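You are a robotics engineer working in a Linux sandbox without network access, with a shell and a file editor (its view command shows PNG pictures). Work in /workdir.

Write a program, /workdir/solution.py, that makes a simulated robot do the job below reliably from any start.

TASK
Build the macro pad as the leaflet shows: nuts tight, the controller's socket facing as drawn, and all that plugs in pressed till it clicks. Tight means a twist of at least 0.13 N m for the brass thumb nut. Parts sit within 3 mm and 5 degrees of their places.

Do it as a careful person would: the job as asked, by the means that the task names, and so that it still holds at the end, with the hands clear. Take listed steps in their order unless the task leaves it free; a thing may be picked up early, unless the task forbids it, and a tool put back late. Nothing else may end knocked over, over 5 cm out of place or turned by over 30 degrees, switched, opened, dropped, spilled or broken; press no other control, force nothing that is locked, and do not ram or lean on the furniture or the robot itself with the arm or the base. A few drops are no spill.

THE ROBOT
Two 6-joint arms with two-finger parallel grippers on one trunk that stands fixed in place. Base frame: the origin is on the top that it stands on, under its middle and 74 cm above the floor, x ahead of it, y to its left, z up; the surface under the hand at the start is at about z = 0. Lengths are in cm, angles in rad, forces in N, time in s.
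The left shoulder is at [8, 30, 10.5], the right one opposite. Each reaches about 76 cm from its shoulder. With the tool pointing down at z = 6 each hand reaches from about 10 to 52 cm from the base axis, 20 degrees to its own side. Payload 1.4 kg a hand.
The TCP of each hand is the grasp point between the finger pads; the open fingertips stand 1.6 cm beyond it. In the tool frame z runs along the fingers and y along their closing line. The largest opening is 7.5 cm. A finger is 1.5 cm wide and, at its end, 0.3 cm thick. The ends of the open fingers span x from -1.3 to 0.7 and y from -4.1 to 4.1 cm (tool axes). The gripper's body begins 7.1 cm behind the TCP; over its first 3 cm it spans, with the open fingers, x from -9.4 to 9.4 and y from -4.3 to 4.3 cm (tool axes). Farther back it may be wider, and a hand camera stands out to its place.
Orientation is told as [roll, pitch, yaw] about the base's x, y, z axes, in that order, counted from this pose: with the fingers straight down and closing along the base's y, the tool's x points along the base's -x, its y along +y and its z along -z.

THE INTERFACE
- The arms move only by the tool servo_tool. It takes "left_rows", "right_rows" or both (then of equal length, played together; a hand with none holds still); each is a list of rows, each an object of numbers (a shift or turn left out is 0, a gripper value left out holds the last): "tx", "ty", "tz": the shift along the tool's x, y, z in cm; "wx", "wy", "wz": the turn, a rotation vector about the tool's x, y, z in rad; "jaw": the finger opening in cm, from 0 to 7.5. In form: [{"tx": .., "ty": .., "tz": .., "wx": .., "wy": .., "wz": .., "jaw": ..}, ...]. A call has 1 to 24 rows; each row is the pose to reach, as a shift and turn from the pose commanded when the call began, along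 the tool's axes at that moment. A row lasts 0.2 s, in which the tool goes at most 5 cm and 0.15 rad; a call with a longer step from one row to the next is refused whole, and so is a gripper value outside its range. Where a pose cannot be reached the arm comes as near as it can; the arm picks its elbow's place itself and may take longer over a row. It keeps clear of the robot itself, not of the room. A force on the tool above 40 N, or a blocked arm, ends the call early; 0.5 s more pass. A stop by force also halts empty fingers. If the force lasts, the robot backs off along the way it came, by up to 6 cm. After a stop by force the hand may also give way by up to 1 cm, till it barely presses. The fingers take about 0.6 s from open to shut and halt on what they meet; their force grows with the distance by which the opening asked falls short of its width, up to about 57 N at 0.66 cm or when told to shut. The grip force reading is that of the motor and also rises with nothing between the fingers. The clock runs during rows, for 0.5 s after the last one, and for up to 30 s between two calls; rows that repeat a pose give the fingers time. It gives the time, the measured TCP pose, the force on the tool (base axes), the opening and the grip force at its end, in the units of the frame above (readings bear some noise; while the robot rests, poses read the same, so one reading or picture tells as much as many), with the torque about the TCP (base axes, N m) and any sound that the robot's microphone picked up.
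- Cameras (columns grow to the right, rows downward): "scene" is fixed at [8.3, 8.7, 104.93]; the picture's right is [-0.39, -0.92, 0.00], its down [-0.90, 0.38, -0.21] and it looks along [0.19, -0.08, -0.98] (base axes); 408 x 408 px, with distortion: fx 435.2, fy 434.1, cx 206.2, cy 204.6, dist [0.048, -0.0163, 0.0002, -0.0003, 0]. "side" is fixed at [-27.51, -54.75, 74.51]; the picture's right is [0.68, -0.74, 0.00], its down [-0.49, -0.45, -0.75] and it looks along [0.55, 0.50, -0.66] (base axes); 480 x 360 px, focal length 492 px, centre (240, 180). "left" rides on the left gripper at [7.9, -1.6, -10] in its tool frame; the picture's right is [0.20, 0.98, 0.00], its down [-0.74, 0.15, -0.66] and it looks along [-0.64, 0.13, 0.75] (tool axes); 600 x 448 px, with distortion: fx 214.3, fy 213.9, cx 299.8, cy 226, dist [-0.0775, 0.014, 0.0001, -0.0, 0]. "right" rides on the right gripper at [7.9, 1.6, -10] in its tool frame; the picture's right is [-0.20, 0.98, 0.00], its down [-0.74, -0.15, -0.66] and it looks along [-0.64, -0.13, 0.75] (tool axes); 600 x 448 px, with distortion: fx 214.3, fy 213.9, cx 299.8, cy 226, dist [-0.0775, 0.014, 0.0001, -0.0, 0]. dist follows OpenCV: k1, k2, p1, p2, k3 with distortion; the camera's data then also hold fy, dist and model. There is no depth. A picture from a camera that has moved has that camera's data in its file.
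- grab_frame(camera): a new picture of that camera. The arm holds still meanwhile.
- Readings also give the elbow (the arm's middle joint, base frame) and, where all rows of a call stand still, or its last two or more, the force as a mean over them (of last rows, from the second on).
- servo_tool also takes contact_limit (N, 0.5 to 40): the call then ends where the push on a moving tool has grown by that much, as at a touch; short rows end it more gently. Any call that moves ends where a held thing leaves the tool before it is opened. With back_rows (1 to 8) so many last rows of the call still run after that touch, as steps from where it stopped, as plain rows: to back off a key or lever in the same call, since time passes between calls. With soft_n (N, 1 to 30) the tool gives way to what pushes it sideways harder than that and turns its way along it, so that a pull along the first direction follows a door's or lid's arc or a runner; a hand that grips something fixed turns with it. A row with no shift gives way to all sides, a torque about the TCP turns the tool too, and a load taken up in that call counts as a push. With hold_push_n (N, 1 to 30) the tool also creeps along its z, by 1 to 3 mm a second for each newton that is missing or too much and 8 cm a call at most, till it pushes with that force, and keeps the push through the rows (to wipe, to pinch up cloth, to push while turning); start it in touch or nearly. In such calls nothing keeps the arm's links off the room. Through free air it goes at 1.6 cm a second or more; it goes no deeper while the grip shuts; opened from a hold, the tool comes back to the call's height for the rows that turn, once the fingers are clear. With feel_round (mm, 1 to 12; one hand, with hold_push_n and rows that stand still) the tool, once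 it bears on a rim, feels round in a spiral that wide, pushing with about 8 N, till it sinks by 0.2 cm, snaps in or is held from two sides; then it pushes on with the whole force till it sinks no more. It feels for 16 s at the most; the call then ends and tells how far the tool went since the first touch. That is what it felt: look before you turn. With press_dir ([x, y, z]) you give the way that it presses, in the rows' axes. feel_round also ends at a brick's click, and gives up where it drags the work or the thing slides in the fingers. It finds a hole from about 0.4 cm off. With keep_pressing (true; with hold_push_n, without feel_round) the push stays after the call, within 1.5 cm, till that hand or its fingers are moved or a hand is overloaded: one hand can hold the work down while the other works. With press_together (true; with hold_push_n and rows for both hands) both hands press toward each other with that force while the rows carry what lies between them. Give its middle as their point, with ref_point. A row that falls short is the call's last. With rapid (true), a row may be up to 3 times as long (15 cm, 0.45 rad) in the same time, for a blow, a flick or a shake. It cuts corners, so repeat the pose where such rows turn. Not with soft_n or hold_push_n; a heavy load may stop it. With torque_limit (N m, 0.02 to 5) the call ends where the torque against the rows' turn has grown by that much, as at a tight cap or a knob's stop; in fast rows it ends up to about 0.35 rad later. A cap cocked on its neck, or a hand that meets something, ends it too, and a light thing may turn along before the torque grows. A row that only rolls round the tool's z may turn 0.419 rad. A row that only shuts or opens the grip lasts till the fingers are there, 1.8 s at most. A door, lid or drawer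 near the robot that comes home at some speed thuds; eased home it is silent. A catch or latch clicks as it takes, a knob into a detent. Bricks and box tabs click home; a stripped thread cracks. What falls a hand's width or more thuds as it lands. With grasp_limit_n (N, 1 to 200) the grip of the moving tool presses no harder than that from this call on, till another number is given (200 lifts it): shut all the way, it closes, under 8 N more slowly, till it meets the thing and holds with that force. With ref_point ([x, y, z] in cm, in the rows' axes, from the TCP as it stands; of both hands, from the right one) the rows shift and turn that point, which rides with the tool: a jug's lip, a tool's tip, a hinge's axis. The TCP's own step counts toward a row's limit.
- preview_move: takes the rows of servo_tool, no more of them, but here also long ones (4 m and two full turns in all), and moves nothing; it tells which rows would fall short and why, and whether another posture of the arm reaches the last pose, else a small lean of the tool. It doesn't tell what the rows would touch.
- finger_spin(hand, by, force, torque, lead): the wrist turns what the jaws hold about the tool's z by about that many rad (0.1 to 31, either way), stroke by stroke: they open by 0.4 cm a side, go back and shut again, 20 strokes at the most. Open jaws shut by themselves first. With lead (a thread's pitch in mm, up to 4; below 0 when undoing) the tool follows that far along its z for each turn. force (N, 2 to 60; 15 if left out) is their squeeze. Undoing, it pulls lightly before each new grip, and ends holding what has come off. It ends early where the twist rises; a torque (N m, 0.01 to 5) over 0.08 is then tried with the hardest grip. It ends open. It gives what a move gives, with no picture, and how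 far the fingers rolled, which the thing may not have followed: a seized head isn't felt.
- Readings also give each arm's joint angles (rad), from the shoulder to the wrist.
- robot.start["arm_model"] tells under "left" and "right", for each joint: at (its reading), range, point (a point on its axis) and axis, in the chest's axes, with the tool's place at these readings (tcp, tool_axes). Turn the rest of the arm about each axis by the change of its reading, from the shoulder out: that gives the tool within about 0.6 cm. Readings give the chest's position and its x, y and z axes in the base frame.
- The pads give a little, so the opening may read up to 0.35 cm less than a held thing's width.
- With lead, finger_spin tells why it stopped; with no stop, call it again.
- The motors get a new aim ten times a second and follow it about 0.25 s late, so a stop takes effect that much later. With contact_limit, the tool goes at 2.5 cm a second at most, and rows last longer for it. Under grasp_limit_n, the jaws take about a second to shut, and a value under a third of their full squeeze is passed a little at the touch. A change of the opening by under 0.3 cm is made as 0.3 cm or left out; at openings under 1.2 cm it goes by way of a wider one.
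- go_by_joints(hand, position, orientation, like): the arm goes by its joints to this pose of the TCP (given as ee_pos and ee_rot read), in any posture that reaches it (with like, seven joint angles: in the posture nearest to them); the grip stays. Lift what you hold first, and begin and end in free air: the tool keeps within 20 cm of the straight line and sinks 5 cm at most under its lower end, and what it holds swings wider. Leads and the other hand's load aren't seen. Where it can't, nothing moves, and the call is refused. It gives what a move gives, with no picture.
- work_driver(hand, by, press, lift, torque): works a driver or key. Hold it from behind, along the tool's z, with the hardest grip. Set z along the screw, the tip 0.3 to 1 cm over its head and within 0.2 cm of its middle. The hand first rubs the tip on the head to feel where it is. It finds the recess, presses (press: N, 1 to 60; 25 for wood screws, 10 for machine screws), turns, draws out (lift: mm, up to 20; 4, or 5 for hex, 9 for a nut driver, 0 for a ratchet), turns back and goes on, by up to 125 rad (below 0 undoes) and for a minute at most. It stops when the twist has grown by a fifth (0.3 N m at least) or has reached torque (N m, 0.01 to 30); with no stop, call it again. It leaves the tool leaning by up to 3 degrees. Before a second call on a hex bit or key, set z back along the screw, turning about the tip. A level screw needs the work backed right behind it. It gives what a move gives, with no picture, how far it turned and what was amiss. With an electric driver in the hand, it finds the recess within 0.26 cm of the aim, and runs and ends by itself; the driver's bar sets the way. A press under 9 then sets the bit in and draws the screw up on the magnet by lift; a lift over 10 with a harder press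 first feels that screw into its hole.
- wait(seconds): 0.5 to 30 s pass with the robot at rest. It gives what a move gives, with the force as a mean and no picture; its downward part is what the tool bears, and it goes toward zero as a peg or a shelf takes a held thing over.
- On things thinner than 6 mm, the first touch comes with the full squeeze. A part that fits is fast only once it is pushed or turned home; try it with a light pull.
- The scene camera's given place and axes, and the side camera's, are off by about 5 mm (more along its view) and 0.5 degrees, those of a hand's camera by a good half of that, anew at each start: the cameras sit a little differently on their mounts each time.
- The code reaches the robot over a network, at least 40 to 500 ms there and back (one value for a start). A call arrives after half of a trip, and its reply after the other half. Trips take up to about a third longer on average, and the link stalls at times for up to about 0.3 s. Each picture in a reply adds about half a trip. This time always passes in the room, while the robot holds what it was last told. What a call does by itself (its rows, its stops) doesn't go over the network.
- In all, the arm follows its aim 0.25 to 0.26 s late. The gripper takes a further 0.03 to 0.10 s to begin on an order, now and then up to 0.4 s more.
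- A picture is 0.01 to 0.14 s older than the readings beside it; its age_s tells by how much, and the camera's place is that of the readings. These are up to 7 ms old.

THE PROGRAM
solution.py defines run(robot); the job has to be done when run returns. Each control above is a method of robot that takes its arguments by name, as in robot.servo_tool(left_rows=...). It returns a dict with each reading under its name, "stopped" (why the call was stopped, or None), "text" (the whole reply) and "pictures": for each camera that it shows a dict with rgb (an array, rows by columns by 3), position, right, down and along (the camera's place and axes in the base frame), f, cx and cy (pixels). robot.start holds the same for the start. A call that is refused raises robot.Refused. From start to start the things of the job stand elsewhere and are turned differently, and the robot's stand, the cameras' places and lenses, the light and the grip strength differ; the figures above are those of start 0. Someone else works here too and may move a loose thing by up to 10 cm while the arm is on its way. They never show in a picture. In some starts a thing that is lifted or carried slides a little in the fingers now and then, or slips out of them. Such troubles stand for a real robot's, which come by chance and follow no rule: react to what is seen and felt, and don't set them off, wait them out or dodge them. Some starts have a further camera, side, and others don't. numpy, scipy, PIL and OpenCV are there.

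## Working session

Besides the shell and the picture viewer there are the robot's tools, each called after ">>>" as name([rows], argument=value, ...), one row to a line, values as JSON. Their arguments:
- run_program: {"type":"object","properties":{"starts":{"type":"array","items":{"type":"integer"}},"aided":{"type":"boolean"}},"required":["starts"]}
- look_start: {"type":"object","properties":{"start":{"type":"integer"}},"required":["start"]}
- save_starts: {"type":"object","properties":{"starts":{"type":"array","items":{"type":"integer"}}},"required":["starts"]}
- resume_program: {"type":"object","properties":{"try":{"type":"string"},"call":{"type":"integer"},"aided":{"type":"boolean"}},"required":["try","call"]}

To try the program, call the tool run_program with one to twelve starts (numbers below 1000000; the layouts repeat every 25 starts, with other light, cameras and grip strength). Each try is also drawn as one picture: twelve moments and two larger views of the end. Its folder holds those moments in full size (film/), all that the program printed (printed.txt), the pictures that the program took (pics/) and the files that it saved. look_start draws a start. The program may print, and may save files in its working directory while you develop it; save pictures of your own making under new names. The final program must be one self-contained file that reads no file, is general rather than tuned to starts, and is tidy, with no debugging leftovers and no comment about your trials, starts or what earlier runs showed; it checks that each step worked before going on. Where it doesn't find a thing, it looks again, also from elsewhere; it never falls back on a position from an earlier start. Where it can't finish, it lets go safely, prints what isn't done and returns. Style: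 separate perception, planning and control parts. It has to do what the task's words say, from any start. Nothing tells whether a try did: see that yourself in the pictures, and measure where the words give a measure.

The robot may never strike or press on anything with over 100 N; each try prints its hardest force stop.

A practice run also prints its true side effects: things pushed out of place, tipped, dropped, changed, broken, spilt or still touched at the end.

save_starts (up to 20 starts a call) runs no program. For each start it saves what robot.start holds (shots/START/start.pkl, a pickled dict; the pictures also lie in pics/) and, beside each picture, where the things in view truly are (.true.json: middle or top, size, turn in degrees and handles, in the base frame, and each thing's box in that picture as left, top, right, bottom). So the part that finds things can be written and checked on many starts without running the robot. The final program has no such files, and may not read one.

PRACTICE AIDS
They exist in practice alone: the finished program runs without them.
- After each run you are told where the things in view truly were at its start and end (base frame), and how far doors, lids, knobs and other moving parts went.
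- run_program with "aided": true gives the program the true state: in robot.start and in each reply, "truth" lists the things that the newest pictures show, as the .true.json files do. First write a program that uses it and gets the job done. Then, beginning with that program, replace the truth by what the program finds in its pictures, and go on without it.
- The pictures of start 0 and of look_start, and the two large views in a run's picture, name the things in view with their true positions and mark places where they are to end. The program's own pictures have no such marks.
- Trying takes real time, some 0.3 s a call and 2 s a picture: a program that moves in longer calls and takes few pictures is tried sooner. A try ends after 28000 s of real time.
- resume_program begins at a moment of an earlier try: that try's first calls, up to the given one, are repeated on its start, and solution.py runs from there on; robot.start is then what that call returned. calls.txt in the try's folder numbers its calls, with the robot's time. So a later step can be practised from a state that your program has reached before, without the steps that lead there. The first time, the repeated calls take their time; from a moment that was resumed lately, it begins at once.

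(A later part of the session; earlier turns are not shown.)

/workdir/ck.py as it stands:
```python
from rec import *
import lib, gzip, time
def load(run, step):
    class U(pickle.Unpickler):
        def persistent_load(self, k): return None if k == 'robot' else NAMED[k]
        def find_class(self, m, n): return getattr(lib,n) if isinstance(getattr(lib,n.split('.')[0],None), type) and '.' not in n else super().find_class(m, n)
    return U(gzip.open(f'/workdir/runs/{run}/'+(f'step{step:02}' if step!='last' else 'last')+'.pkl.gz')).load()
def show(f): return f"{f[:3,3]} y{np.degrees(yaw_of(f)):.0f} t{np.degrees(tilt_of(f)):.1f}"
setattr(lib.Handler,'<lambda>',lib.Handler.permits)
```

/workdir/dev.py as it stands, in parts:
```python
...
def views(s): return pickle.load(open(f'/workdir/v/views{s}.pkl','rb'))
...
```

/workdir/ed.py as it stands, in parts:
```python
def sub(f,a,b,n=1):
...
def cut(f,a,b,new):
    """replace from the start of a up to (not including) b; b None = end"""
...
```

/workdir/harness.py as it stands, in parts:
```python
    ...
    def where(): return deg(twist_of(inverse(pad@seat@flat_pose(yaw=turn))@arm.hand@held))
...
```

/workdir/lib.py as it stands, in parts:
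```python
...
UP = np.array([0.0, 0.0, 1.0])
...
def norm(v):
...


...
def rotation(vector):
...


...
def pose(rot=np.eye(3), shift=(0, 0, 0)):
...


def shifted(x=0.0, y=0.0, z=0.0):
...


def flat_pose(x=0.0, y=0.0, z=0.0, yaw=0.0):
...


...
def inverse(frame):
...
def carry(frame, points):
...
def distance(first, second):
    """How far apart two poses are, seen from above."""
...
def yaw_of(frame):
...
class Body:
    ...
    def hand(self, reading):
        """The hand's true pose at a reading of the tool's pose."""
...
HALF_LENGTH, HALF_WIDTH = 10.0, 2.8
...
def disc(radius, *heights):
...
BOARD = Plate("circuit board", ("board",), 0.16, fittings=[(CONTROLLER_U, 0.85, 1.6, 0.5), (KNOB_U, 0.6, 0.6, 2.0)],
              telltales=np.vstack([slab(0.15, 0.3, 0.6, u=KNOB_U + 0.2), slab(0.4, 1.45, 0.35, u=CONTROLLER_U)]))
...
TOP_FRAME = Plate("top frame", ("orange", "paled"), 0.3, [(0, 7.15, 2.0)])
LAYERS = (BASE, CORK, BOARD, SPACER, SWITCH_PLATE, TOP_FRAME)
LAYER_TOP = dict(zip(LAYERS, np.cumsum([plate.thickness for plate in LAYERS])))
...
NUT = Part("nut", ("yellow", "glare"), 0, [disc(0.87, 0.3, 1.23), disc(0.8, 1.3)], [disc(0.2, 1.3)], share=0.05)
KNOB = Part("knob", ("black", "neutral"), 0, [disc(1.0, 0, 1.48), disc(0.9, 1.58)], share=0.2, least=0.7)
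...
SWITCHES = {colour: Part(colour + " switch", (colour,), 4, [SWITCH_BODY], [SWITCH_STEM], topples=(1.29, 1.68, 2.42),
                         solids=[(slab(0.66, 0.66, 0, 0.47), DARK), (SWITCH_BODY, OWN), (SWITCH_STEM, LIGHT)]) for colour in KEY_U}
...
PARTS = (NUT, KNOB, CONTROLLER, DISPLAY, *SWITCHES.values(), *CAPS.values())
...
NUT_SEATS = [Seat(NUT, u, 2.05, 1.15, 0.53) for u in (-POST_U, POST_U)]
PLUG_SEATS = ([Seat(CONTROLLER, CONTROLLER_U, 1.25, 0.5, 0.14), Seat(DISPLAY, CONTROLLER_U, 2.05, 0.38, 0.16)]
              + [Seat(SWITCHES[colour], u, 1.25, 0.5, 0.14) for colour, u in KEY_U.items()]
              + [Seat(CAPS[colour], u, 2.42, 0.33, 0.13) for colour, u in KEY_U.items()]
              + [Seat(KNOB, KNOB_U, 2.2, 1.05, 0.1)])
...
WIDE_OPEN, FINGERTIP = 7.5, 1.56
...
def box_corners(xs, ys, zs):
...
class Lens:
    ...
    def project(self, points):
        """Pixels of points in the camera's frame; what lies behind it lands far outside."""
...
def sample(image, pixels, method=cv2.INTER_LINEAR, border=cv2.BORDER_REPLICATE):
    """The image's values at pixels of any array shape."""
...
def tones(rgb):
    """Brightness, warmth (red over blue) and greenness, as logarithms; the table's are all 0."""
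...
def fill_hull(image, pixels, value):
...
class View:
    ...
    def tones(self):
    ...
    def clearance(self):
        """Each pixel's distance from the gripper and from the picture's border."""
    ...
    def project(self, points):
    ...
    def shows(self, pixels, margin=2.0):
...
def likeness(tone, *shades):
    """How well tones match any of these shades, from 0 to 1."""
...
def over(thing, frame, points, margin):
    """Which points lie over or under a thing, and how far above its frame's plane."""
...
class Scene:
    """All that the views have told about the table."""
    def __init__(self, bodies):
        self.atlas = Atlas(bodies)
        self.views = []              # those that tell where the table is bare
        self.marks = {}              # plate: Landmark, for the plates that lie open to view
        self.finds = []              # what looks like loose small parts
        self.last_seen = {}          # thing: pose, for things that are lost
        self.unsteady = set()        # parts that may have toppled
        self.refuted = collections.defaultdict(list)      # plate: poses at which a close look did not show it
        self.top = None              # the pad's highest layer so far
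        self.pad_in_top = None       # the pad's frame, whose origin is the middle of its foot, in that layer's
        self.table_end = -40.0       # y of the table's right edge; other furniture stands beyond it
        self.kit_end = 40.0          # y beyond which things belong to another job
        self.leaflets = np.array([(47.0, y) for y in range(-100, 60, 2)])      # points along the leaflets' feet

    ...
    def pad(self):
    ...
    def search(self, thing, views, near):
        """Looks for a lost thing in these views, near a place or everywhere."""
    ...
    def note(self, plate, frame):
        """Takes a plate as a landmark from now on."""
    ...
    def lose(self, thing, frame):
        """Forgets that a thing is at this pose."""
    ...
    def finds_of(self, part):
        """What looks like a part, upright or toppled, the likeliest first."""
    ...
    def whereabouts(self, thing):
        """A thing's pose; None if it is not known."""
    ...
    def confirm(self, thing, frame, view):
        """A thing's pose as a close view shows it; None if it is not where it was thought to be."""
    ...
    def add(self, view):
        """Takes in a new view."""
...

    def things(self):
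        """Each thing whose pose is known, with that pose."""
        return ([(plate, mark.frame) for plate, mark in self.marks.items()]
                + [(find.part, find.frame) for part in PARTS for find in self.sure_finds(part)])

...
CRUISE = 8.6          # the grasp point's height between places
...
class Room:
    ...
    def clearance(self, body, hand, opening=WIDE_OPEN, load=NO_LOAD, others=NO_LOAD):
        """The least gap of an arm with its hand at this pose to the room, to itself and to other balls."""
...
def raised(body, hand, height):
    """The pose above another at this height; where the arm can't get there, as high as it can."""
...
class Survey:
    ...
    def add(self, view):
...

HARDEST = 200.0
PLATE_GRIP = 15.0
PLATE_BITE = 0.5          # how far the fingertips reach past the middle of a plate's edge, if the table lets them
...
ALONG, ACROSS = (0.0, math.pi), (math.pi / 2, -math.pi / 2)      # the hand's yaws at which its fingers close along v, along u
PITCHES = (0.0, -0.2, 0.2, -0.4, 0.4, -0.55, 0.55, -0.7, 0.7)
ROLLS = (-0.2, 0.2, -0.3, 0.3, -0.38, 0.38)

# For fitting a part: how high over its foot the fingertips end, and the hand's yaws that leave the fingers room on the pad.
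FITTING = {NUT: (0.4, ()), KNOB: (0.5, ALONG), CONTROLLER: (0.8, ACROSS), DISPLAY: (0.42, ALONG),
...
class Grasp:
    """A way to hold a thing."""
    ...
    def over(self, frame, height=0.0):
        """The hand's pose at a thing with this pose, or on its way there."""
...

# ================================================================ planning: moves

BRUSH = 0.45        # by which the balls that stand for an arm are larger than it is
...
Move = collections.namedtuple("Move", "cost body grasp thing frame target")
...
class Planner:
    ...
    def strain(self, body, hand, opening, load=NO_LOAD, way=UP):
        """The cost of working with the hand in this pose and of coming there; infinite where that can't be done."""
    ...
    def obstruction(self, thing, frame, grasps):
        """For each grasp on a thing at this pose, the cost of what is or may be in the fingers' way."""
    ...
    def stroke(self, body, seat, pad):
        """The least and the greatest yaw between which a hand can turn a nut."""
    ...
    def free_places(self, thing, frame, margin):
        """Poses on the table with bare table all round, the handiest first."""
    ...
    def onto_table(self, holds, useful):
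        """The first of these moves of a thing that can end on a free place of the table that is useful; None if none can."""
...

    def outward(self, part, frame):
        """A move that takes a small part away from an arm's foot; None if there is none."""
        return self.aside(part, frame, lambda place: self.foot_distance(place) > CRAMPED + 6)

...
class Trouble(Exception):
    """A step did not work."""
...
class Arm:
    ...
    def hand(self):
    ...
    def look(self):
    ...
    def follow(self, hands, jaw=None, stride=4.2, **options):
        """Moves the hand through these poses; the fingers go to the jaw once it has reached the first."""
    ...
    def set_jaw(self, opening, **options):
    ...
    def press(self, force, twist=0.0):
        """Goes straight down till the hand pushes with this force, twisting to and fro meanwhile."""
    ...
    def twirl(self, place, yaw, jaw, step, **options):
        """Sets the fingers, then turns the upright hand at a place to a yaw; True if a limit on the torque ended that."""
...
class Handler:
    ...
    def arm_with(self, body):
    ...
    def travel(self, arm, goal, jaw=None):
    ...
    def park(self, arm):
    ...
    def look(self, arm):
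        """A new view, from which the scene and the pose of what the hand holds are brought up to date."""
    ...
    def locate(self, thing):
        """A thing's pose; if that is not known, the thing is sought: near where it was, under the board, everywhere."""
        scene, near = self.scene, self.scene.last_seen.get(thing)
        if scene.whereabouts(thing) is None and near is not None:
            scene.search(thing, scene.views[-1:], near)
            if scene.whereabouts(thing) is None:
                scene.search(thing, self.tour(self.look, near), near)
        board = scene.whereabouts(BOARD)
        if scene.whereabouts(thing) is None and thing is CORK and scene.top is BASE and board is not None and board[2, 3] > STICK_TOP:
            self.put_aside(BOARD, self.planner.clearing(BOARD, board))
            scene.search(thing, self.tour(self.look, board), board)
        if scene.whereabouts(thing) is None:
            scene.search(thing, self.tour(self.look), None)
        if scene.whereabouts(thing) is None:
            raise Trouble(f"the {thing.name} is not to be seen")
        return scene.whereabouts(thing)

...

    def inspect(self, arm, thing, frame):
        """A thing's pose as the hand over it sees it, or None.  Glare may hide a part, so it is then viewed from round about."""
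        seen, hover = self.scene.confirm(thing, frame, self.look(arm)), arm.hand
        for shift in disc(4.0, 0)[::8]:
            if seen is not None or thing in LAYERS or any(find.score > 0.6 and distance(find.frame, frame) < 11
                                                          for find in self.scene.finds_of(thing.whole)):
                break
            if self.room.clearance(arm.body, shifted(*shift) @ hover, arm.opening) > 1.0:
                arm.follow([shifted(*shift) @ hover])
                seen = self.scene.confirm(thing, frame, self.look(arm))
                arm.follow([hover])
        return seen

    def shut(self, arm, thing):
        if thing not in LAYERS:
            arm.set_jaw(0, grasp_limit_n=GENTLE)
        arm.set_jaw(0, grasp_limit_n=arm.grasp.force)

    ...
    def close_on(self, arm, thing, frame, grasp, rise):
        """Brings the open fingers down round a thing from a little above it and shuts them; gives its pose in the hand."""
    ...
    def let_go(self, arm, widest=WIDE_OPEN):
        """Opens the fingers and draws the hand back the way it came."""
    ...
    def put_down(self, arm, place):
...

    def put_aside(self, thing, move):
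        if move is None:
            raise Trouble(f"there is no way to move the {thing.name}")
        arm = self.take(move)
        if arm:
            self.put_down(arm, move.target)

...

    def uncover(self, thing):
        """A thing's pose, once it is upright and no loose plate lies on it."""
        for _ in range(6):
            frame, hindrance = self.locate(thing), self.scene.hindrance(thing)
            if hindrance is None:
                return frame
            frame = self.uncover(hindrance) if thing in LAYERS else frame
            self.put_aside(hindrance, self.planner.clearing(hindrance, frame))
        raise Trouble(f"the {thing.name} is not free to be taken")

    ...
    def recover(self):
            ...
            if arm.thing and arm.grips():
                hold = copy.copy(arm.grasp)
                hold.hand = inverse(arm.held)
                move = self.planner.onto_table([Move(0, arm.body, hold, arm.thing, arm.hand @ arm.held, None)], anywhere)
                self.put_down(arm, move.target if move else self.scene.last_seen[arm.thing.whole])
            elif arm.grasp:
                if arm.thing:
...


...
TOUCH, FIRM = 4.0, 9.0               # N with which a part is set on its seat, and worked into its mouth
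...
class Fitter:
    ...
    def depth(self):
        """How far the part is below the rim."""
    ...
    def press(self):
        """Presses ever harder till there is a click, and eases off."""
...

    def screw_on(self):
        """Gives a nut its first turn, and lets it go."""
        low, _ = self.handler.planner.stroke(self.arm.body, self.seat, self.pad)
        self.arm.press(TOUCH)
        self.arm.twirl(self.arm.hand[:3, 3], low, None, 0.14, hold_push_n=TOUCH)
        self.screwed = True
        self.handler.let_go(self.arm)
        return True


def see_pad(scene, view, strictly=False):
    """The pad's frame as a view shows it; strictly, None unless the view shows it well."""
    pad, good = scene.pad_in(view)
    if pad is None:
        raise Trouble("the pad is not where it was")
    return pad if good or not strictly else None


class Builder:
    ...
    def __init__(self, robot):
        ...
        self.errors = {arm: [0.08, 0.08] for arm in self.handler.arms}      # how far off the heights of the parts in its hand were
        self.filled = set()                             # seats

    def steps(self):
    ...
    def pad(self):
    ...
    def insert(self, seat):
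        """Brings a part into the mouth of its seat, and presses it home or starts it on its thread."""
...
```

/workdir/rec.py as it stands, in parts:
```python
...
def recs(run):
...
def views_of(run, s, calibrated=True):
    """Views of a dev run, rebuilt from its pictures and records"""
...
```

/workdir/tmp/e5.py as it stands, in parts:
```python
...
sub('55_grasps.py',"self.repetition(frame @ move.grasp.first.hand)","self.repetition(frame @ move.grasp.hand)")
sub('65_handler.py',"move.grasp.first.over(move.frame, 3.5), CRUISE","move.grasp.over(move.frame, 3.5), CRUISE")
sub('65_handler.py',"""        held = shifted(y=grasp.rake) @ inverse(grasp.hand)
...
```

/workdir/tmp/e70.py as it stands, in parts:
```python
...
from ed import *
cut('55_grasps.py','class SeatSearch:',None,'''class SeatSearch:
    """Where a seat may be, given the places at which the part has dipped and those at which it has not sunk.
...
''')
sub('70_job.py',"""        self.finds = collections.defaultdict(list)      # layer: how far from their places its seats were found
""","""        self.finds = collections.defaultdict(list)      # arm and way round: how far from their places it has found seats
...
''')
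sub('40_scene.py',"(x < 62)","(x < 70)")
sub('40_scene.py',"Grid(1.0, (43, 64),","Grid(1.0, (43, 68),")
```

```bash
cd /workdir && grep -h "twirl False None" runs/06[0-6]_start*/log.txt | grep -o "\[(.*" | cut -c1-30 | sed 's/,.*//' | sort | uniq -c; grep -h "twirl False None" runs/066_start{111,81,85}/log.txt | cut -c1-150; grep -n "=====" runs/066_start111/log.txt | cut -c1-70 | sed -n 8,13p;  grep "seek True" runs/066_start111/log.txt | tail -1 | rev | cut -c1-80 | rev
```

```text
      1 [(2.7
     64 [(3.1
      1 [(3.2
 583.6 c361   twirl False None -2.90 [-0.19 -0.05 -0.04] w1.65 gf47.3 F[-0.9, -1.7, 7.1] Tz 0.04 [(3.1, 100.0)]
 864.8 c535   twirl False None -2.93 [0.21 0.02 0.04] w1.68 gf45.2 F[-0.5, 2.0, 4.0] Tz 0.05 [(2.7, 106.0)]
 427.0 c248   twirl False None -2.90 [ 0.04 -0.   -0.02] w1.64 gf48.8 F[0.3, -1.6, 3.3] Tz 0.06 [(3.1, -142.0)]
 653.2 c366   twirl False None -2.90 [ 0.02 -0.2  -0.  ] w1.67 gf55.2 F[0.4, -3.1, 3.1] Tz 0.05 [(3.1, -98.0)]
 429.7 c250   twirl False None -2.90 [-0.14 -0.32 -0.03] w1.64 gf45.8 F[-1.7, -2.8, 4.8] Tz 0.04 [(3.1, 89.0)]
 638.0 c371   twirl False None -2.88 [-0.08  0.23 -0.09] w1.68 gf51.3 F[-2.4, -1.4, 5.1] Tz 0.04 [(3.1, -115.0)]
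76: 362.0 c228 ===== 7 look for the small parts (real 606 s, cpu 34)
81: 423.5 c258 ===== 8 start the first nut (real 675 s, cpu 44)
119: 585.7 c363 ===== 9 tighten the first nut (real 1058 s, cpu 48)
141: 735.6 c448 ===== 10 start the second nut (real 1452 s, cpu 49)
175: 867.0 c537 ===== 11 tighten the second nut (real 1702 s, cpu 53)bash: rev: command not found
bash: rev: command not found
```

```bash
cd /workdir && cat > tmp/e71.py <<'E'
import sys; sys.path.insert(0,'/workdir')
from ed import *
# perception
sub('40_scene.py',"""        self.unsteady = set()        # parts that may have toppled
""","""        self.unsteady = set()        # parts that may have toppled
        self.filled = set()          # seats
""")
sub('40_scene.py',"""    def things(self):
""",'''    def spot_on_pad(self, part, views):
        """Where over the pad these views agree on most of a loose part's colour; None if they show too little of it."""
        spots = box_corners(np.arange(-HALF_LENGTH, HALF_LENGTH, 0.15), np.arange(-HALF_WIDTH, HALF_WIDTH, 0.15), np.arange(2.3, 4.2, 0.2))
        spots, votes = carry(self.pad, spots).reshape(10, -1, 3), []
        for view in views:
            own = likeness(view.tones, part.shades[0]) * (view.clearance > 2)
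            if part is not KNOB:      # the circuit board shows darkly through the holes
                own *= np.exp(np.minimum(view.tones[..., 0] + 0.3, 0))
            for seat in self.filled:
                if part.shades[0] in seat.part.shades:
                    fill_hull(own, view.project(carry(self.pad, seat.place + seat.part.corners * [1.1, 1.1, 1])), 0)
            pixels = view.project(spots)
            votes.append(np.where(view.shows(pixels, 5), sample(cv2.GaussianBlur(own, (0, 0), 6), pixels), 0.01))
        worth = np.exp(np.log(np.add(votes, 0.02)).mean(0))
        return spots.reshape(-1, 3)[worth.argmax()] if worth.max() > 0.05 else None

    def things(self):
''')
sub('70_job.py',"""        self.filled = set()                             # seats
""","")
sub('70_job.py',"self.filled","self.scene.filled",0)
# planning
sub('55_grasps.py',"""# ================================================================ planning: moves
""",'''def soft_grasp(part, yaw):
    """A way to take a small part that lies anyhow, so softly that the fingers slide off anything that is fast."""
    span = 2 * norm(part.half_sizes)
    return Grasp([0, 0, 0.5], yaw, 0, span, 1.2, 0, SOFTEST, fitting=False, play=span - 0.6)


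def rolling_grasp(middle, lean):
    """A way to hold the nut, whose middle is at this height, before or after it is rolled."""
    return Grasp([0, 0, min(middle, 0.7)], 0.0, lean, 2 * NUT.half_sizes[0] - 0.1, 0.9, 0, fitting=False)


# ================================================================ planning: moves
''')
sub('55_grasps.py',"HARDEST = 200.0\n","HARDEST, SOFTEST = 200.0, 3.0\n")
sub('55_grasps.py',"ROLLS = (-0.2, 0.2, -0.3, 0.3, -0.38, 0.38)\n","ROLLS = (-0.2, 0.2, -0.3, 0.3, -0.38, 0.38)\nNUT_LEAN = 0.6            # how far a hand leans either way to roll the nut over\n")
sub('55_grasps.py',"""    def outward(self, part, frame):
""",'''    def pinch(self, part, frame):
        """The easiest move that takes a part softly from where it lies on the pad."""
        grasps = [soft_grasp(part, yaw) for yaw in ALONG]
        return min((Move(self.strain(body, grasp.over(frame), grasp.opening), body, grasp, part, frame, None)
                    for body in self.bodies for grasp in grasps), key=lambda move: move.cost)

    def rolling_place(self, body, frame):
        """A free place at which a hand has room to roll the nut over; None if there is none."""
        grasps = [rolling_grasp(0.5, lean) for lean in (-NUT_LEAN, 0, NUT_LEAN)]
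        return next((place for place in self.free_places(NUT, frame, 2.6)
                     if all(self.strain(body, grasp.over(place), grasp.opening) < 0.8 for grasp in grasps)
                     and self.obstruction(NUT, place, grasps).max() < 1.0), None)

    def outward(self, part, frame):
''')
# control
sub('65_handler.py','''        """A thing's pose; if that is not known, the thing is sought: near where it was, under the board, everywhere."""
''','''        """A thing's pose; if that is not known, it is sought: near where it was, on the pad, under the board, everywhere."""
''')
sub('65_handler.py',"""        board = scene.whereabouts(BOARD)
""","""        if scene.whereabouts(thing) is None and thing in scene.unsteady.intersection(PARTS) and scene.top is TOP_FRAME:
            self.salvage(thing)
        board = scene.whereabouts(BOARD)
""")
cut('65_handler.py','    def inspect(self, arm, thing, frame):','    def shut(self','''    def glances(self, arm):
        """Views from where a hand is, and then from round about."""
        hover = arm.hand
        yield self.look(arm)
        for shift in disc(4.0, 0)[::8]:
            if self.room.clearance(arm.body, shifted(*shift) @ hover, arm.opening) > 1.0:
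                arm.follow([shifted(*shift) @ hover])
                view = self.look(arm)
                arm.follow([hover])
                yield view

    def inspect(self, arm, thing, frame):
        """A thing's pose as the hand over it sees it, or None.  Glare may hide a part, so it is then viewed from round about."""
        for view in self.glances(arm):
            seen = self.scene.confirm(thing, frame, view)
            if seen is not None or thing in LAYERS or any(find.score > 0.6 and distance(find.frame, frame) < 11
                                                          for find in self.scene.finds_of(thing.whole)):
                return seen
        return None

''')
sub('65_handler.py',"""    def uncover(self, thing):
""",'''    def salvage(self, part):
        """Looks for a lost part on the pad, and moves it to the table if it is there."""
        def go_over(spot):
            move = self.planner.pinch(part, flat_pose(*spot[:2], max(spot[2] - 0.9, LAYER_TOP[TOP_FRAME] - 0.35), yaw_of(self.scene.pad)))
            arm = self.arm_with(move.body)
            self.park(arm.other)
            self.travel(arm, raised(arm.body, move.grasp.over(move.frame), CRUISE - 1), WIDE_OPEN)
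            return arm, move

        arm, _ = go_over(self.scene.pad[:3, 3])
        spot = self.scene.spot_on_pad(part, list(self.glances(arm)))
        if spot is not None:
            arm, move = go_over(spot + self.scene.pad[:3, 0] * (0, 0.35, -0.35)[self.misses[part] % 3])
            self.misses[part] += 1
            arm.held, arm.thing = self.close_on(arm, part, move.frame, move.grasp, 2.2), part
            arm.follow([shifted(z=3.0) @ arm.hand], stride=0.7)
            self.set_aside(arm)
            self.scene.search(part, self.scene.views[-1:], self.scene.last_seen[part])

    def turn_over(self, arm):
        """Stands the nut in a hand on its other end: between the fingers it is rolled on to its side, and then on again."""
        place = self.planner.rolling_place(arm.body, arm.hand @ arm.held)
        if place is None:
            raise Trouble("there is no room to turn the nut over")
        self.put_down(arm, place @ flat_pose(yaw=-arm.grasp.yaw))
        place = self.inspect(arm, NUT, place)
        if place is None:
            raise Trouble("the nut is not where it was put")
        self.scene.lose(NUT, place)
        for ahead, middle in ((0.0, 0.5), (0.35, 0.87)):
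            frame, grasp = place @ shifted(x=ahead), rolling_grasp(middle, -NUT_LEAN)
            self.close_on(arm, NUT, frame, grasp, 1.4)
            rolled = frame @ pose(rotation([0, 2 * NUT_LEAN, 0]), UP * 1.0) @ shifted(z=-middle) @ grasp.hand
            arm.follow([shifted(z=1.2) @ arm.hand, shifted(z=1.0) @ rolled, shifted(z=0.3) @ rolled], stride=0.7)
            arm.press(2)
            arm.set_jaw(grasp.opening)
        self.let_go(arm)
        self.look(arm)

    def uncover(self, thing):
''')
sub('65_handler.py',"""                hold = copy.copy(arm.grasp)
                hold.hand = inverse(arm.held)
                move = self.planner.onto_table([Move(0, arm.body, hold, arm.thing, arm.hand @ arm.held, None)], anywhere)
                self.put_down(arm, move.target if move else self.scene.last_seen[arm.thing.whole])
""","""                self.set_aside(arm)
""")
sub('65_handler.py',"""    def put_aside(self, thing, move):
""",'''    def set_aside(self, arm):
        """Puts what a hand holds on a free place, or back where it was."""
        hold = copy.copy(arm.grasp)
        hold.hand = inverse(arm.held)
        move = self.planner.onto_table([Move(0, arm.body, hold, arm.thing, arm.hand @ arm.held, None)], anywhere)
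        self.put_down(arm, move.target if move else self.scene.last_seen[arm.thing.whole])

    def put_aside(self, thing, move):
''')
cut('70_job.py','    def screw_on(self):','\n\ndef see_pad','''    def screw_on(self):
        """Gives a nut its first turn, and lets it go.  One that slides right down the post is upside down, and is turned over."""
        arm = self.arm
        low, high = self.handler.planner.stroke(arm.body, self.seat, self.pad)
        arm.press(TOUCH)
        arm.twirl(arm.hand[:3, 3], low, None, 0.14, hold_push_n=TOUCH)
        if self.depth() > self.seat.rim - 0.2:
            arm.twirl(arm.hand[:3, 3], high, None, 0.14)
            arm.follow([shifted(z=2.5) @ arm.hand], stride=0.7)
            self.handler.turn_over(arm)
            raise Trouble("the nut was upside down")
        self.screwed = True
        self.handler.let_go(arm)
        return True
''')
E
python3 tmp/e71.py && ./build.sh && cat > tmp/onpad2.py <<'E'
import sys; sys.path.insert(0,'/workdir')
from ck import *
for run,s,c0,name,part,step in (('059_start47',47,701,'blue key switch',SWITCHES['blue'],17),('062_start64',64,1501,'red key switch',SWITCHES['red'],14),('065_start83',83,1023,'green key switch',SWITCHES['green'],16)):
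    V=views_of(run,s); R=recs(run)
    idx=[i for i,r in enumerate(R) if r['call']>=c0 and i<len(V) and any(t['name']==name for t in r['truth'])][:4]
    vs=[V[i] for i in idx]; pad=R[idx[0]]['pad']
    S=Scene([]); S.top=TOP_FRAME; S.note(TOP_FRAME,pad@shifted(z=2.05)); S.pad_in_top=shifted(z=-2.05)
    S.filled=set(NUT_SEATS+PLUG_SEATS[:step-12])
    t=[t for t in R[idx[0]]['truth'] if t['name']==name][0]
    print(run,'true',carry(inverse(pad),t['centre']))
    for p in PARTS:
        if any(seat.part is p for seat in S.filled) and p is not NUT: continue
        spot=S.spot_on_pad(p,vs); print('   ',p.name,None if spot is None else carry(inverse(pad),spot), round(float(D_worth[0]),2))
E
sed -i 's/^import lib, gzip, time/import lib, gzip, time\nD_worth=[0]/' ck.py; sed -i 's/^\(        \)return spots.reshape(-1, 3)\[worth/\1import ck; ck.D_worth[0]=worth.max()\n&/' lib.py; python3 tmp/onpad2.py; ./build.sh
```

```text
059_start47 true [ 2.43 -0.    2.3 ]
    nut None 0.05
    knob [-6.4   2.75  2.3 ] 0.07
    blue switch [2.6 0.2 2.3] 0.57
    red keycap [-5.5 -2.2  2.3] 0.07
    yellow keycap None 0.05
    green keycap None 0.02
    blue keycap [2.6 0.2 2.3] 0.57
062_start64 true [ 0.29 -0.41  2.3 ]
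    nut None 0.05
    knob [-3.55 -0.4   2.3 ] 0.55
    red switch [ 0.05 -0.7   2.7 ] 0.28
    yellow switch None 0.05
    green switch [2.15 0.05 2.3 ] 0.13
    blue switch None 0.04
    red keycap [ 0.05 -0.7   2.7 ] 0.28
    yellow keycap None 0.05
    green keycap [2.15 0.05 2.3 ] 0.13
    blue keycap None 0.04
065_start83 true [0.32 0.02 2.2 ]
    nut None 0.05
    knob [ 9.95 -0.1   2.3 ] 0.1
    green switch [ 0.5  -0.25  2.3 ] 0.26
    blue switch None 0.03
    red keycap [-6.25  1.4   2.9 ] 0.07
    yellow keycap None 0.05
    green keycap [ 0.5  -0.25  2.3 ] 0.26
    blue keycap None 0.03
```

```bash
cd /workdir && ls && wc -l src/* && cat build.sh mkexp.sh mkdev.sh && cat tmp/exp14.py
```

```text
__pycache__
build.sh
ck.py
col.py
dev.py
devtail.py
ed.py
fing.py
harness.py
leaf.py
lg.sh
lib.py
mkdev.sh
mkexp.sh
pics
prep.py
rec.py
runs
shots
show.py
snap
solution.py
src
src_old10
src_old4
src_old5
src_old6
src_old7
src_old8
src_old9
st.py
start0
study1.py
study2.py
study3.py
t.py
t2.py
t2b.py
t3.py
t4.py
t5.py
t6.py
tab.py
tmp
toff.py
toff2.py
tpa.py
tparts.py
tpb.py
tpc.py
tplan.py
v
vw.py
    12 src/00_head.py
   106 src/10_geometry.py
   177 src/20_kinematics.py
   204 src/25_kit.py
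   256 src/30_view.py
   199 src/32_plates.py
   175 src/33_parts.py
   131 src/34_atlas.py
   277 src/40_scene.py
   200 src/50_room.py
   487 src/55_grasps.py
   169 src/60_arm.py
   350 src/65_handler.py
   364 src/70_job.py
  3107 total
#!/bin/bash
cd /workdir; cat src/*.py > lib.py; python3 -c "import lib"
#!/bin/bash
# ./mkexp.sh < code  (code defines run(robot), with all of prog's names)
cd /workdir; ./build.sh || exit 1; d=/workdir/snap/$(date +%H%M%S); mkdir -p $d
(cat lib.py devtail.py; cat) > $d/prog.py
echo "import sys; sys.path.insert(0,'$d')
from prog import run" > solution.py; rm -f tmp/stop; cd tmp; python3 -c "import sys; sys.path.insert(0,'..'); import solution"
#!/bin/bash
# ./mkdev.sh "limit=600, stop_on_trouble=True"
cd /workdir; ./build.sh || exit 1; d=/workdir/snap/$(date +%H%M%S); mkdir -p $d
(cat lib.py; sed "s|^#OPTIONS|OPT.update($1)|" devtail.py) > $d/prog.py
echo "import sys; sys.path.insert(0,'$d')
from prog import run" > solution.py; rm -f tmp/stop tmp/fails; cd tmp; python3 -c "import sys; sys.path.insert(0,'..'); import solution"
def run(robot):
    B = restore(robot, '062_start76', 1); H = B.handler; S = B.scene; Pl = B.planner
    print(S.leaflets[5:14].tolist())
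    for part in (KNOB, CAPS['green']):
        f = H.locate(part)
        if part is KNOB:
            H.tour(H.look, f); S.find_leaflets(); print(S.leaflets[5:14].tolist())
        for k in range(3):
            try:
                H.recover(); f = H.locate(part)
                if abs(f[0, 3]) < 42: break
                m = Pl.aside(part, f, lambda place: 18 < place[0, 3] < 38)
                print(part.name, m and m.cost)
                H.put_aside(part, m)
            except Trouble as t: print(t)
```

```bash
cd /workdir && cat src/70_job.py
```

```text
# ================================================================ control: the job

TOUCH, FIRM = 4.0, 9.0               # N with which a part is set on its seat, and worked into its mouth
SINK = 0.5                           # how far below a seat's rim the hand aims, to rest on it as lightly
PLUG_FORCES = (14.0, 22.0, 30.0)
SPIN_JAW, NUT_TIPS = 1.4, 2.6        # the fingers' opening for running a nut down, and their ends' height meanwhile
WINDOW_JAW = 3.4                     # the widest that the fingers open within the top frame's window
SNUG, TIGHT = 0.08, 0.21             # N m
ATTEMPTS = 7


class Fitter:
    """Feels a small part that an arm holds into its seat."""

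    def __init__(self, handler, arm, seat, target, usual):
        self.handler, self.arm, self.seat, self.target = handler, arm, seat, target
        self.pad, self.clicks = handler.scene.pad, arm.clicks
        self.errors = [usual]     # how much lower in the hand parts usually are than they look, and this one at each touch
        self.lowered = 0.0        # how much of that has been allowed for
        self.heights = []         # at which the part has come to rest on the rim
        self.dips = []            # places at which it has stood lower
        self.screwed = False

    def offset(self):
        """Where the part is from its seat, in the pad's axes."""
        return carry(inverse(self.pad), (self.arm.hand @ self.arm.held)[:3, 3]) - self.seat.place

    def hand_at(self, across, height, yaw):
        return self.pad @ shifted(*across, height) @ self.target @ flat_pose(yaw=yaw) @ inverse(self.arm.held)

    def in_mouth(self, frame):
        """The pose of a part that stands loose in its seat, under or over this one."""
        return levelled(frame, self.pad[2, 3] + self.seat.place[2] + self.seat.rim - self.seat.drop)

    def clicked(self):
        return self.arm.clicks > self.clicks

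    def depth(self):
        """How far the part is below the rim."""
        return max(self.seat.rim, np.median(self.heights)) - self.offset()[2]

    def sunk(self):
        return self.clicked() or self.depth() > min(0.6 * self.seat.drop, 0.28)

    def touch_rim(self, across, yaw):
        """Sets the part down a little beside its seat, where its height is known, and so finds how it lies in the hand.

        False if the height leaves it in doubt what the part stands on.
        """
        arm, seat = self.arm, self.seat
        clear = PAD_TOP + 0.7 - seat.place[2]
        self.handler.travel(arm, self.hand_at(across, clear, yaw))
        self.pad = see_pad(self.handler.scene, self.handler.look(arm))
        arm.settle(self.hand_at(across, clear - 0.5, yaw), 0.12, 7.0)
        arm.follow([self.hand_at(across, seat.rim + 0.3, yaw)], stride=0.7)
        arm.press(TOUCH)
        self.pad = see_pad(self.handler.scene, self.handler.look(arm))
        error = self.offset()[2] - seat.rim + self.lowered
        expected = min(self.errors, key=lambda earlier: abs(earlier - error))
        dipped, astray = -0.42 < error - expected < -0.17, not -max(0.42, seat.drop + 0.2) < error - expected < 0.35
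        self.dips += [self.offset()[:2]] * int(dipped)
        self.errors += [error] * int(not astray)
        lower = (error if -0.17 <= error - expected < 0.19 else expected) - self.lowered
        ray = arm.held[:3, 3] - arm.body.camera_in_hand()[:3, 3]
        arm.held = shifted(*ray * lower / ray[2]) @ arm.held
        self.heights, self.lowered = [seat.rim], self.lowered + lower
        return self.clicked() or not (dipped or astray)

    def work_in(self):
        """Coaxes a part that has caught in its seat's mouth to sink."""
        if self.seat.part is KNOB:
            self.arm.nudge(list(disc(0.45, 0)[::3]) + [(0, 0, 0)])
        elif self.depth() > 0.07:
            self.arm.press(FIRM, twist=0.07)
            if not self.sunk():
                self.arm.press(TOUCH)

    def seek(self, search, hops):
        """Hops about the seat till the part sinks into it; False if it does not."""
        arm, lift = self.arm, 0.4 + min(self.seat.drop, 0.6)
        aim, lags = np.zeros(2), []      # how far the hand's aim has been shifted, and how the part stood from that
        for _ in range(hops):
            if self.sunk():
                break
            search.missed(self.offset()[:2])
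            lags.append(self.offset()[:2] - aim)
            shift = search.best() - np.mean(lags[1:][-3:] or lags, 0) - aim
            aim, across, before = aim + shift, self.pad[:2, :2] @ shift, self.offset()[2]
            arm.nudge([(0, 0, SINK + lift)] + [(*across, z) for z in (SINK + lift, SINK + lift - 0.1, SINK, SINK / 2, 0, 0)])
            if before - self.offset()[2] > 0.7 * self.seat.drop:
                self.dips.append(self.offset()[:2])
            if -0.42 < self.depth() < 0.07:
                self.heights.append(self.offset()[2])
            if not self.sunk():
                self.work_in()
        return self.sunk()

    def press(self):
        """Presses ever harder till there is a click, and eases off."""
        for force in PLUG_FORCES:
            if not self.clicked():
                self.arm.press(force)
        self.arm.press(2)
        self.arm.nudge([(0, 0, SINK)])

    def press_home(self):
        """Presses the part till it clicks, and lets it go; False, with the part in the hand, if it does not click.

        A part that is askew in the fingers jams or pops out again, so one that has dipped here before is pressed on its top.
        """
        arm, part, grasp, frame = self.arm, self.seat.part, self.arm.grasp, self.in_mouth(self.arm.hand @ self.arm.held)
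        self.dips.append(self.offset()[:2])
        self.press()
        if not self.clicked() and all(norm(dip - self.dips[-1]) > 0.25 for dip in self.dips[:-1]):
            return False
        self.handler.let_go(arm, WINDOW_JAW)
        if not self.clicked():
            above = tool_pose(carry(frame, [0, 0, part.top + FINGERTIP + 0.4]), yaw_of(frame) + grasp.yaw)
            arm.settle(shifted(z=1.2) @ above, 0.3)
            arm.set_jaw(0.6)
            arm.settle(above, 0.08, tries=4)
            self.press()
            arm.follow([shifted(z=0.6) @ above])
        if not self.clicked():
            self.grip_anew(frame, grasp)
        return self.clicked()

    def grip_anew(self, frame, grasp):
        """Takes the part where it stands loose in its seat's mouth."""
        part = self.seat.part
        self.handler.scene.last_seen[part] = frame
        self.arm.held = self.handler.close_on(self.arm, part, frame, grasp, part.top + 0.3)
        self.arm.thing, self.lowered = part, 0.0

    def retrieve(self, across):
        """Takes up a part that has slipped from the fingers at its seat; False if it slipped elsewhere."""
        grasp, offset = self.arm.grasp, self.offset()
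        if self.clicked() or norm(offset[:2]) > 0.8 or offset[2] > self.seat.rim + 1.5:
            return False
        self.handler.let_go(self.arm, WINDOW_JAW)
        self.handler.look(self.arm)
        self.grip_anew(self.in_mouth(self.pad @ shifted(*across) @ self.target), grasp)
        return True

    def screw_on(self):
        """Gives a nut its first turn, and lets it go.  One that slides right down the post is upside down, and is turned over."""
        arm = self.arm
        low, high = self.handler.planner.stroke(arm.body, self.seat, self.pad)
        arm.press(TOUCH)
        arm.twirl(arm.hand[:3, 3], low, None, 0.14, hold_push_n=TOUCH)
        if self.depth() > self.seat.rim - 0.2:
            arm.twirl(arm.hand[:3, 3], high, None, 0.14)
            arm.follow([shifted(z=2.5) @ arm.hand], stride=0.7)
            self.handler.turn_over(arm)
            raise Trouble("the nut was upside down")
        self.screwed = True
        self.handler.let_go(arm)
        return True


def see_pad(scene, view, strictly=False):
    """The pad's frame as a view shows it; strictly, None unless the view shows it well."""
    pad, good = scene.pad_in(view)
    if pad is None:
        raise Trouble("the pad is not where it was")
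    return pad if good or not strictly else None


class Builder:
    """The leaflet's steps."""

    def __init__(self, robot):
        self.handler = Handler(robot)
        self.scene, self.planner = self.handler.scene, self.handler.planner
        self.finds = collections.defaultdict(list)      # arm and way round: how far from their places it has found seats
        self.misses = collections.defaultdict(list)     # the same and a seat: where it has felt for that in vain
        self.errors = {arm: [0.08, 0.08] for arm in self.handler.arms}      # how far off the heights of the parts in its hand were

    def steps(self):
        steps = [("look round", self.handler.survey, ()), ("set up the base", self.set_up_base, ())]
        steps += [(f"lay the {plate.name}", self.lay, (plate,)) for plate in LAYERS[1:]]
        steps.append(("look for the small parts", self.take_stock, ()))
        for which, seat in zip(("first", "second"), NUT_SEATS):
            steps += [(f"start the {which} nut", self.insert, (seat,)), (f"tighten the {which} nut", self.tighten, (seat,))]
        return steps + [(f"plug in the {seat.part.name}", self.insert, (seat,)) for seat in PLUG_SEATS]

    def pad(self):
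        self.handler.locate(self.scene.top)
        return self.scene.pad

    def set_up_base(self):
        """Leaves the base where it stands if the hands can work there, and moves it if not.

        Before that, with no pad in a leaning hand's way yet, the small parts are brought out of cramped places.
        """
        for part in PARTS:
            self.attempt(self.handler.bring_out, (part,))
        self.handler.recover()
        for _ in range(8):
            base = self.handler.uncover(BASE)
            move = self.planner.resiting(base)
            if move is None:
                return self.scene.note_top(BASE, base, self.planner.pad_on(base))
            self.handler.put_aside(BASE, move)
        raise Trouble("there is no place for the base")

    def take_stock(self):
        self.scene.take_stock(self.handler.tour(self.handler.look))

    def look_past(self, arm, target):
        """The pad's frame, seen from beside it, since the plate in the hand would hide it."""
        hand = self.scene.pad @ target @ inverse(arm.held)
        for spot in self.planner.viewpoints(arm.body, self.handler.lens, arm.opening, arm.thing, arm.held, hand)[:3]:
            self.handler.travel(arm, spot)
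            pad = see_pad(self.scene, self.handler.look(arm), strictly=True)
            if pad is not None:
                return pad
        self.scene.lose(self.scene.top, self.scene.marks[self.scene.top].frame)
        raise Trouble("the pad is not to be seen past the plate")

    def is_threaded(self, arm):
        """Whether a view shows both holes of the plate in the hand below the posts' tops."""
        view = self.handler.look(arm)
        holes = carry(view.hand @ arm.held, [(u, 0, -arm.thing.thickness) for u in (-POST_U, POST_U)])
        return view.shows_load and holes[:, 2].max() < POST_TOP - 0.35

    def thread(self, arm, target, across):
        """Lowers the plate in the hand over the posts; gives the pad's frame, or None if the plate stays on top of them."""
        plate, pad = arm.thing, self.look_past(arm, target)
        hand = pad @ shifted(*across, POST_TOP - LAYER_TOP[plate] + plate.thickness) @ target @ inverse(arm.held)
        arm.follow([raised(arm.body, hand, 7.5), shifted(z=1.0) @ hand], stride=2.0)
        arm.settle(shifted(z=0.6) @ hand, 0.12, 9.0)
        arm.follow([shifted(z=-SINK) @ hand], stride=0.4)
        for turn in (1, -1):
            if arm.hand[2, 3] > hand[2, 3] - 0.25:
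                arm.nudge(spiral(0.18, 0.45, 3 * turn) + np.clip(hand - arm.hand, -0.3, 0.3)[:3, 3] * [0.7, 0.7, 0])
        if arm.hand[2, 3] < hand[2, 3] - 0.15:
            arm.nudge([(0, 0, -0.2), (0, 0, -0.4)])
            for _ in range(2):
                if self.is_threaded(arm):
                    return pad
                arm.nudge(spiral(0.2, 0.5, 3) + np.clip(hand - arm.hand, -0.3, 0.3)[:3, 3] * [0.7, 0.7, 0])
        lowest = carry(arm.hand @ arm.held, plate.corners)[:, 2].min()
        arm.follow([shifted(z=PAD_TOP + 1.0 - lowest) @ arm.hand], stride=1.0)
        return None

    def lower(self, plate):
        """Fetches a plate and lets it down over the posts; False if it is not seen to lie flat there."""
        arm, target = self.handler.fetch(plate, self.planner.stack_landings(plate, self.pad()))
        for across in ((0, 0), (0, 0), (0.2, 0), (-0.2, 0), (0, 0.2), (0, -0.2)):
            pad = self.thread(arm, target, across)
            if pad is not None or norm(turn_vector(arm.grasp.hand @ arm.held)) > 0.2:
                break
        if pad is None:
            raise Trouble(f"the {plate.name} does not go over the posts")
        tips = carry(arm.hand, fingertips(arm.opening))[:, 2].min()
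        room = min(tips - LAYER_TOP[self.scene.top], (arm.hand @ arm.held)[2, 3] - LAYER_TOP[plate]) - 0.1
        if room > 0.15:
            arm.follow([shifted(z=-room) @ arm.hand], stride=0.5)
        self.scene.last_seen[plate] = pad @ target
        self.handler.let_go(arm)
        return self.scene.note_laid(plate, pad @ target, pad, self.handler.look(arm))

    def lay(self, plate):
        pad, frame = self.pad(), self.handler.locate(plate)
        home = turned_like(plate, pad @ shifted(z=LAYER_TOP[plate]), frame)
        if lies_at(frame, home):
            self.scene.note_top(plate, frame, pad)
        elif not self.lower(plate):
            raise Trouble(f"the {plate.name} does not lie flat on the stack")

    def insert(self, seat):
        """Brings a part into the mouth of its seat, and presses it home or starts it on its thread."""
        if seat in self.scene.filled:
            return
        arm, target = self.handler.fetch(seat.part, self.planner.seat_landings(seat, self.pad()))
        fitter = Fitter(self.handler, arm, seat, target, np.median(self.errors[arm][-7:]))
        stance = arm, round((yaw_of(target) + arm.grasp.yaw) / (math.pi / 2)) % 4
        finds, misses = self.finds[stance], self.misses[stance, seat]
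        middle, aside = np.sum(finds + [(0, 0)], 0) / (len(finds) + 1), 0.22 if seat.part is CONTROLLER else 0.35
        yaws = [0.0, 0.035, -0.035, 0.0]
        try:
            for side in (1, -1) * 4:
                try:
                    if yaws and fitter.touch_rim(middle + [0, aside * side], yaws[0]):
                        sunk, found = fitter.seek(SeatSearch(middle, fitter.dips, misses), 14), fitter.offset()[:2]
                        if not sunk:
                            del yaws[0]
                        elif fitter.screw_on() if seat.part is NUT else fitter.press_home():
                            return finds.append(found)
                except Slip:
                    if not fitter.retrieve(middle):
                        raise
            raise Trouble(f"the {seat.part.name} does not go into its seat")
        finally:
            self.errors[arm] += fitter.errors[1:2]
            if fitter.clicked() or fitter.screwed:
                self.scene.filled.add(seat)
                arm.thing = None

    def reach_nut(self, arm, seat, yaw):
        """Sets the open fingers round a nut on its post; gives the grasp point's place."""
        tips = [seat.place[0], 0, NUT_TIPS + FINGERTIP]
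        self.handler.travel(arm, tool_pose(carry(self.scene.pad, tips) + 2.2 * UP, yaw), NUT_OPENING)
        place = carry(see_pad(self.scene, self.handler.look(arm)), tips)
        arm.settle(tool_pose(place + 1.7 * UP, yaw), 0.15)
        arm.follow([tool_pose(place, yaw)], stride=0.7)
        return place

    def tighten(self, seat):
        """Runs a nut down in quick strokes, then pulls it tight in slow ones with the hardest grip."""
        pad = self.pad()
        arm = min(self.handler.arms, key=lambda arm: min(self.planner.approaches(arm.body, seat, pad), default=(math.inf,))[0]
                  + 0.02 * distance(arm.hand, pad))
        low, high = self.planner.stroke(arm.body, seat, pad)
        self.handler.park(arm.other)
        snug, pulls = False, 0
        for stroke in range(int(75 / (high - low))):
            if stroke % 6 == 0:
                place = self.reach_nut(arm, seat, high)
            arm.settle(tool_pose(place, high), tries=2)
            if snug:
                arm.set_jaw(0)
                snug = arm.twirl(arm.hand[:3, 3], high - 1.1, None, 0.05, torque_limit=TIGHT)
                pulls = pulls + 1 if snug else 0
            else:
                snug = arm.twirl(place, low, SPIN_JAW, 0.36, rapid=True, torque_limit=SNUG)
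            arm.set_jaw(NUT_OPENING)
            if pulls == 2:
                return arm.follow([shifted(z=2.5) @ arm.hand])
            arm.twirl(place, high, None, 0.36, rapid=True)
        raise Trouble("the nut does not get tight")

    def attempt(self, step, arguments):
        """Does a step, clearing up and trying again after a trouble; gives the last trouble if it never works."""
        trouble = None
        for _ in range(ATTEMPTS):
            try:
                self.handler.recover()
                step(*arguments)
                return None
            except Trouble as latest:
                trouble = latest
        return trouble

    def withdraw(self):
        for arm in self.handler.arms:
            self.handler.park(arm)


def run(robot):
    builder = Builder(robot)
    steps = builder.steps()
    for index, (name, step, arguments) in enumerate(steps):
        trouble = builder.attempt(step, arguments)
        if trouble:
            print(f"Could not {name}: {trouble}.")
            print("Not done:", "; ".join(name for name, _, _ in steps[index:]))
            break
    else:
        print("The macro pad is built.")
    trouble = builder.attempt(builder.withdraw, ())
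    if trouble:
        print(f"Could not withdraw the hands: {trouble}.")
```

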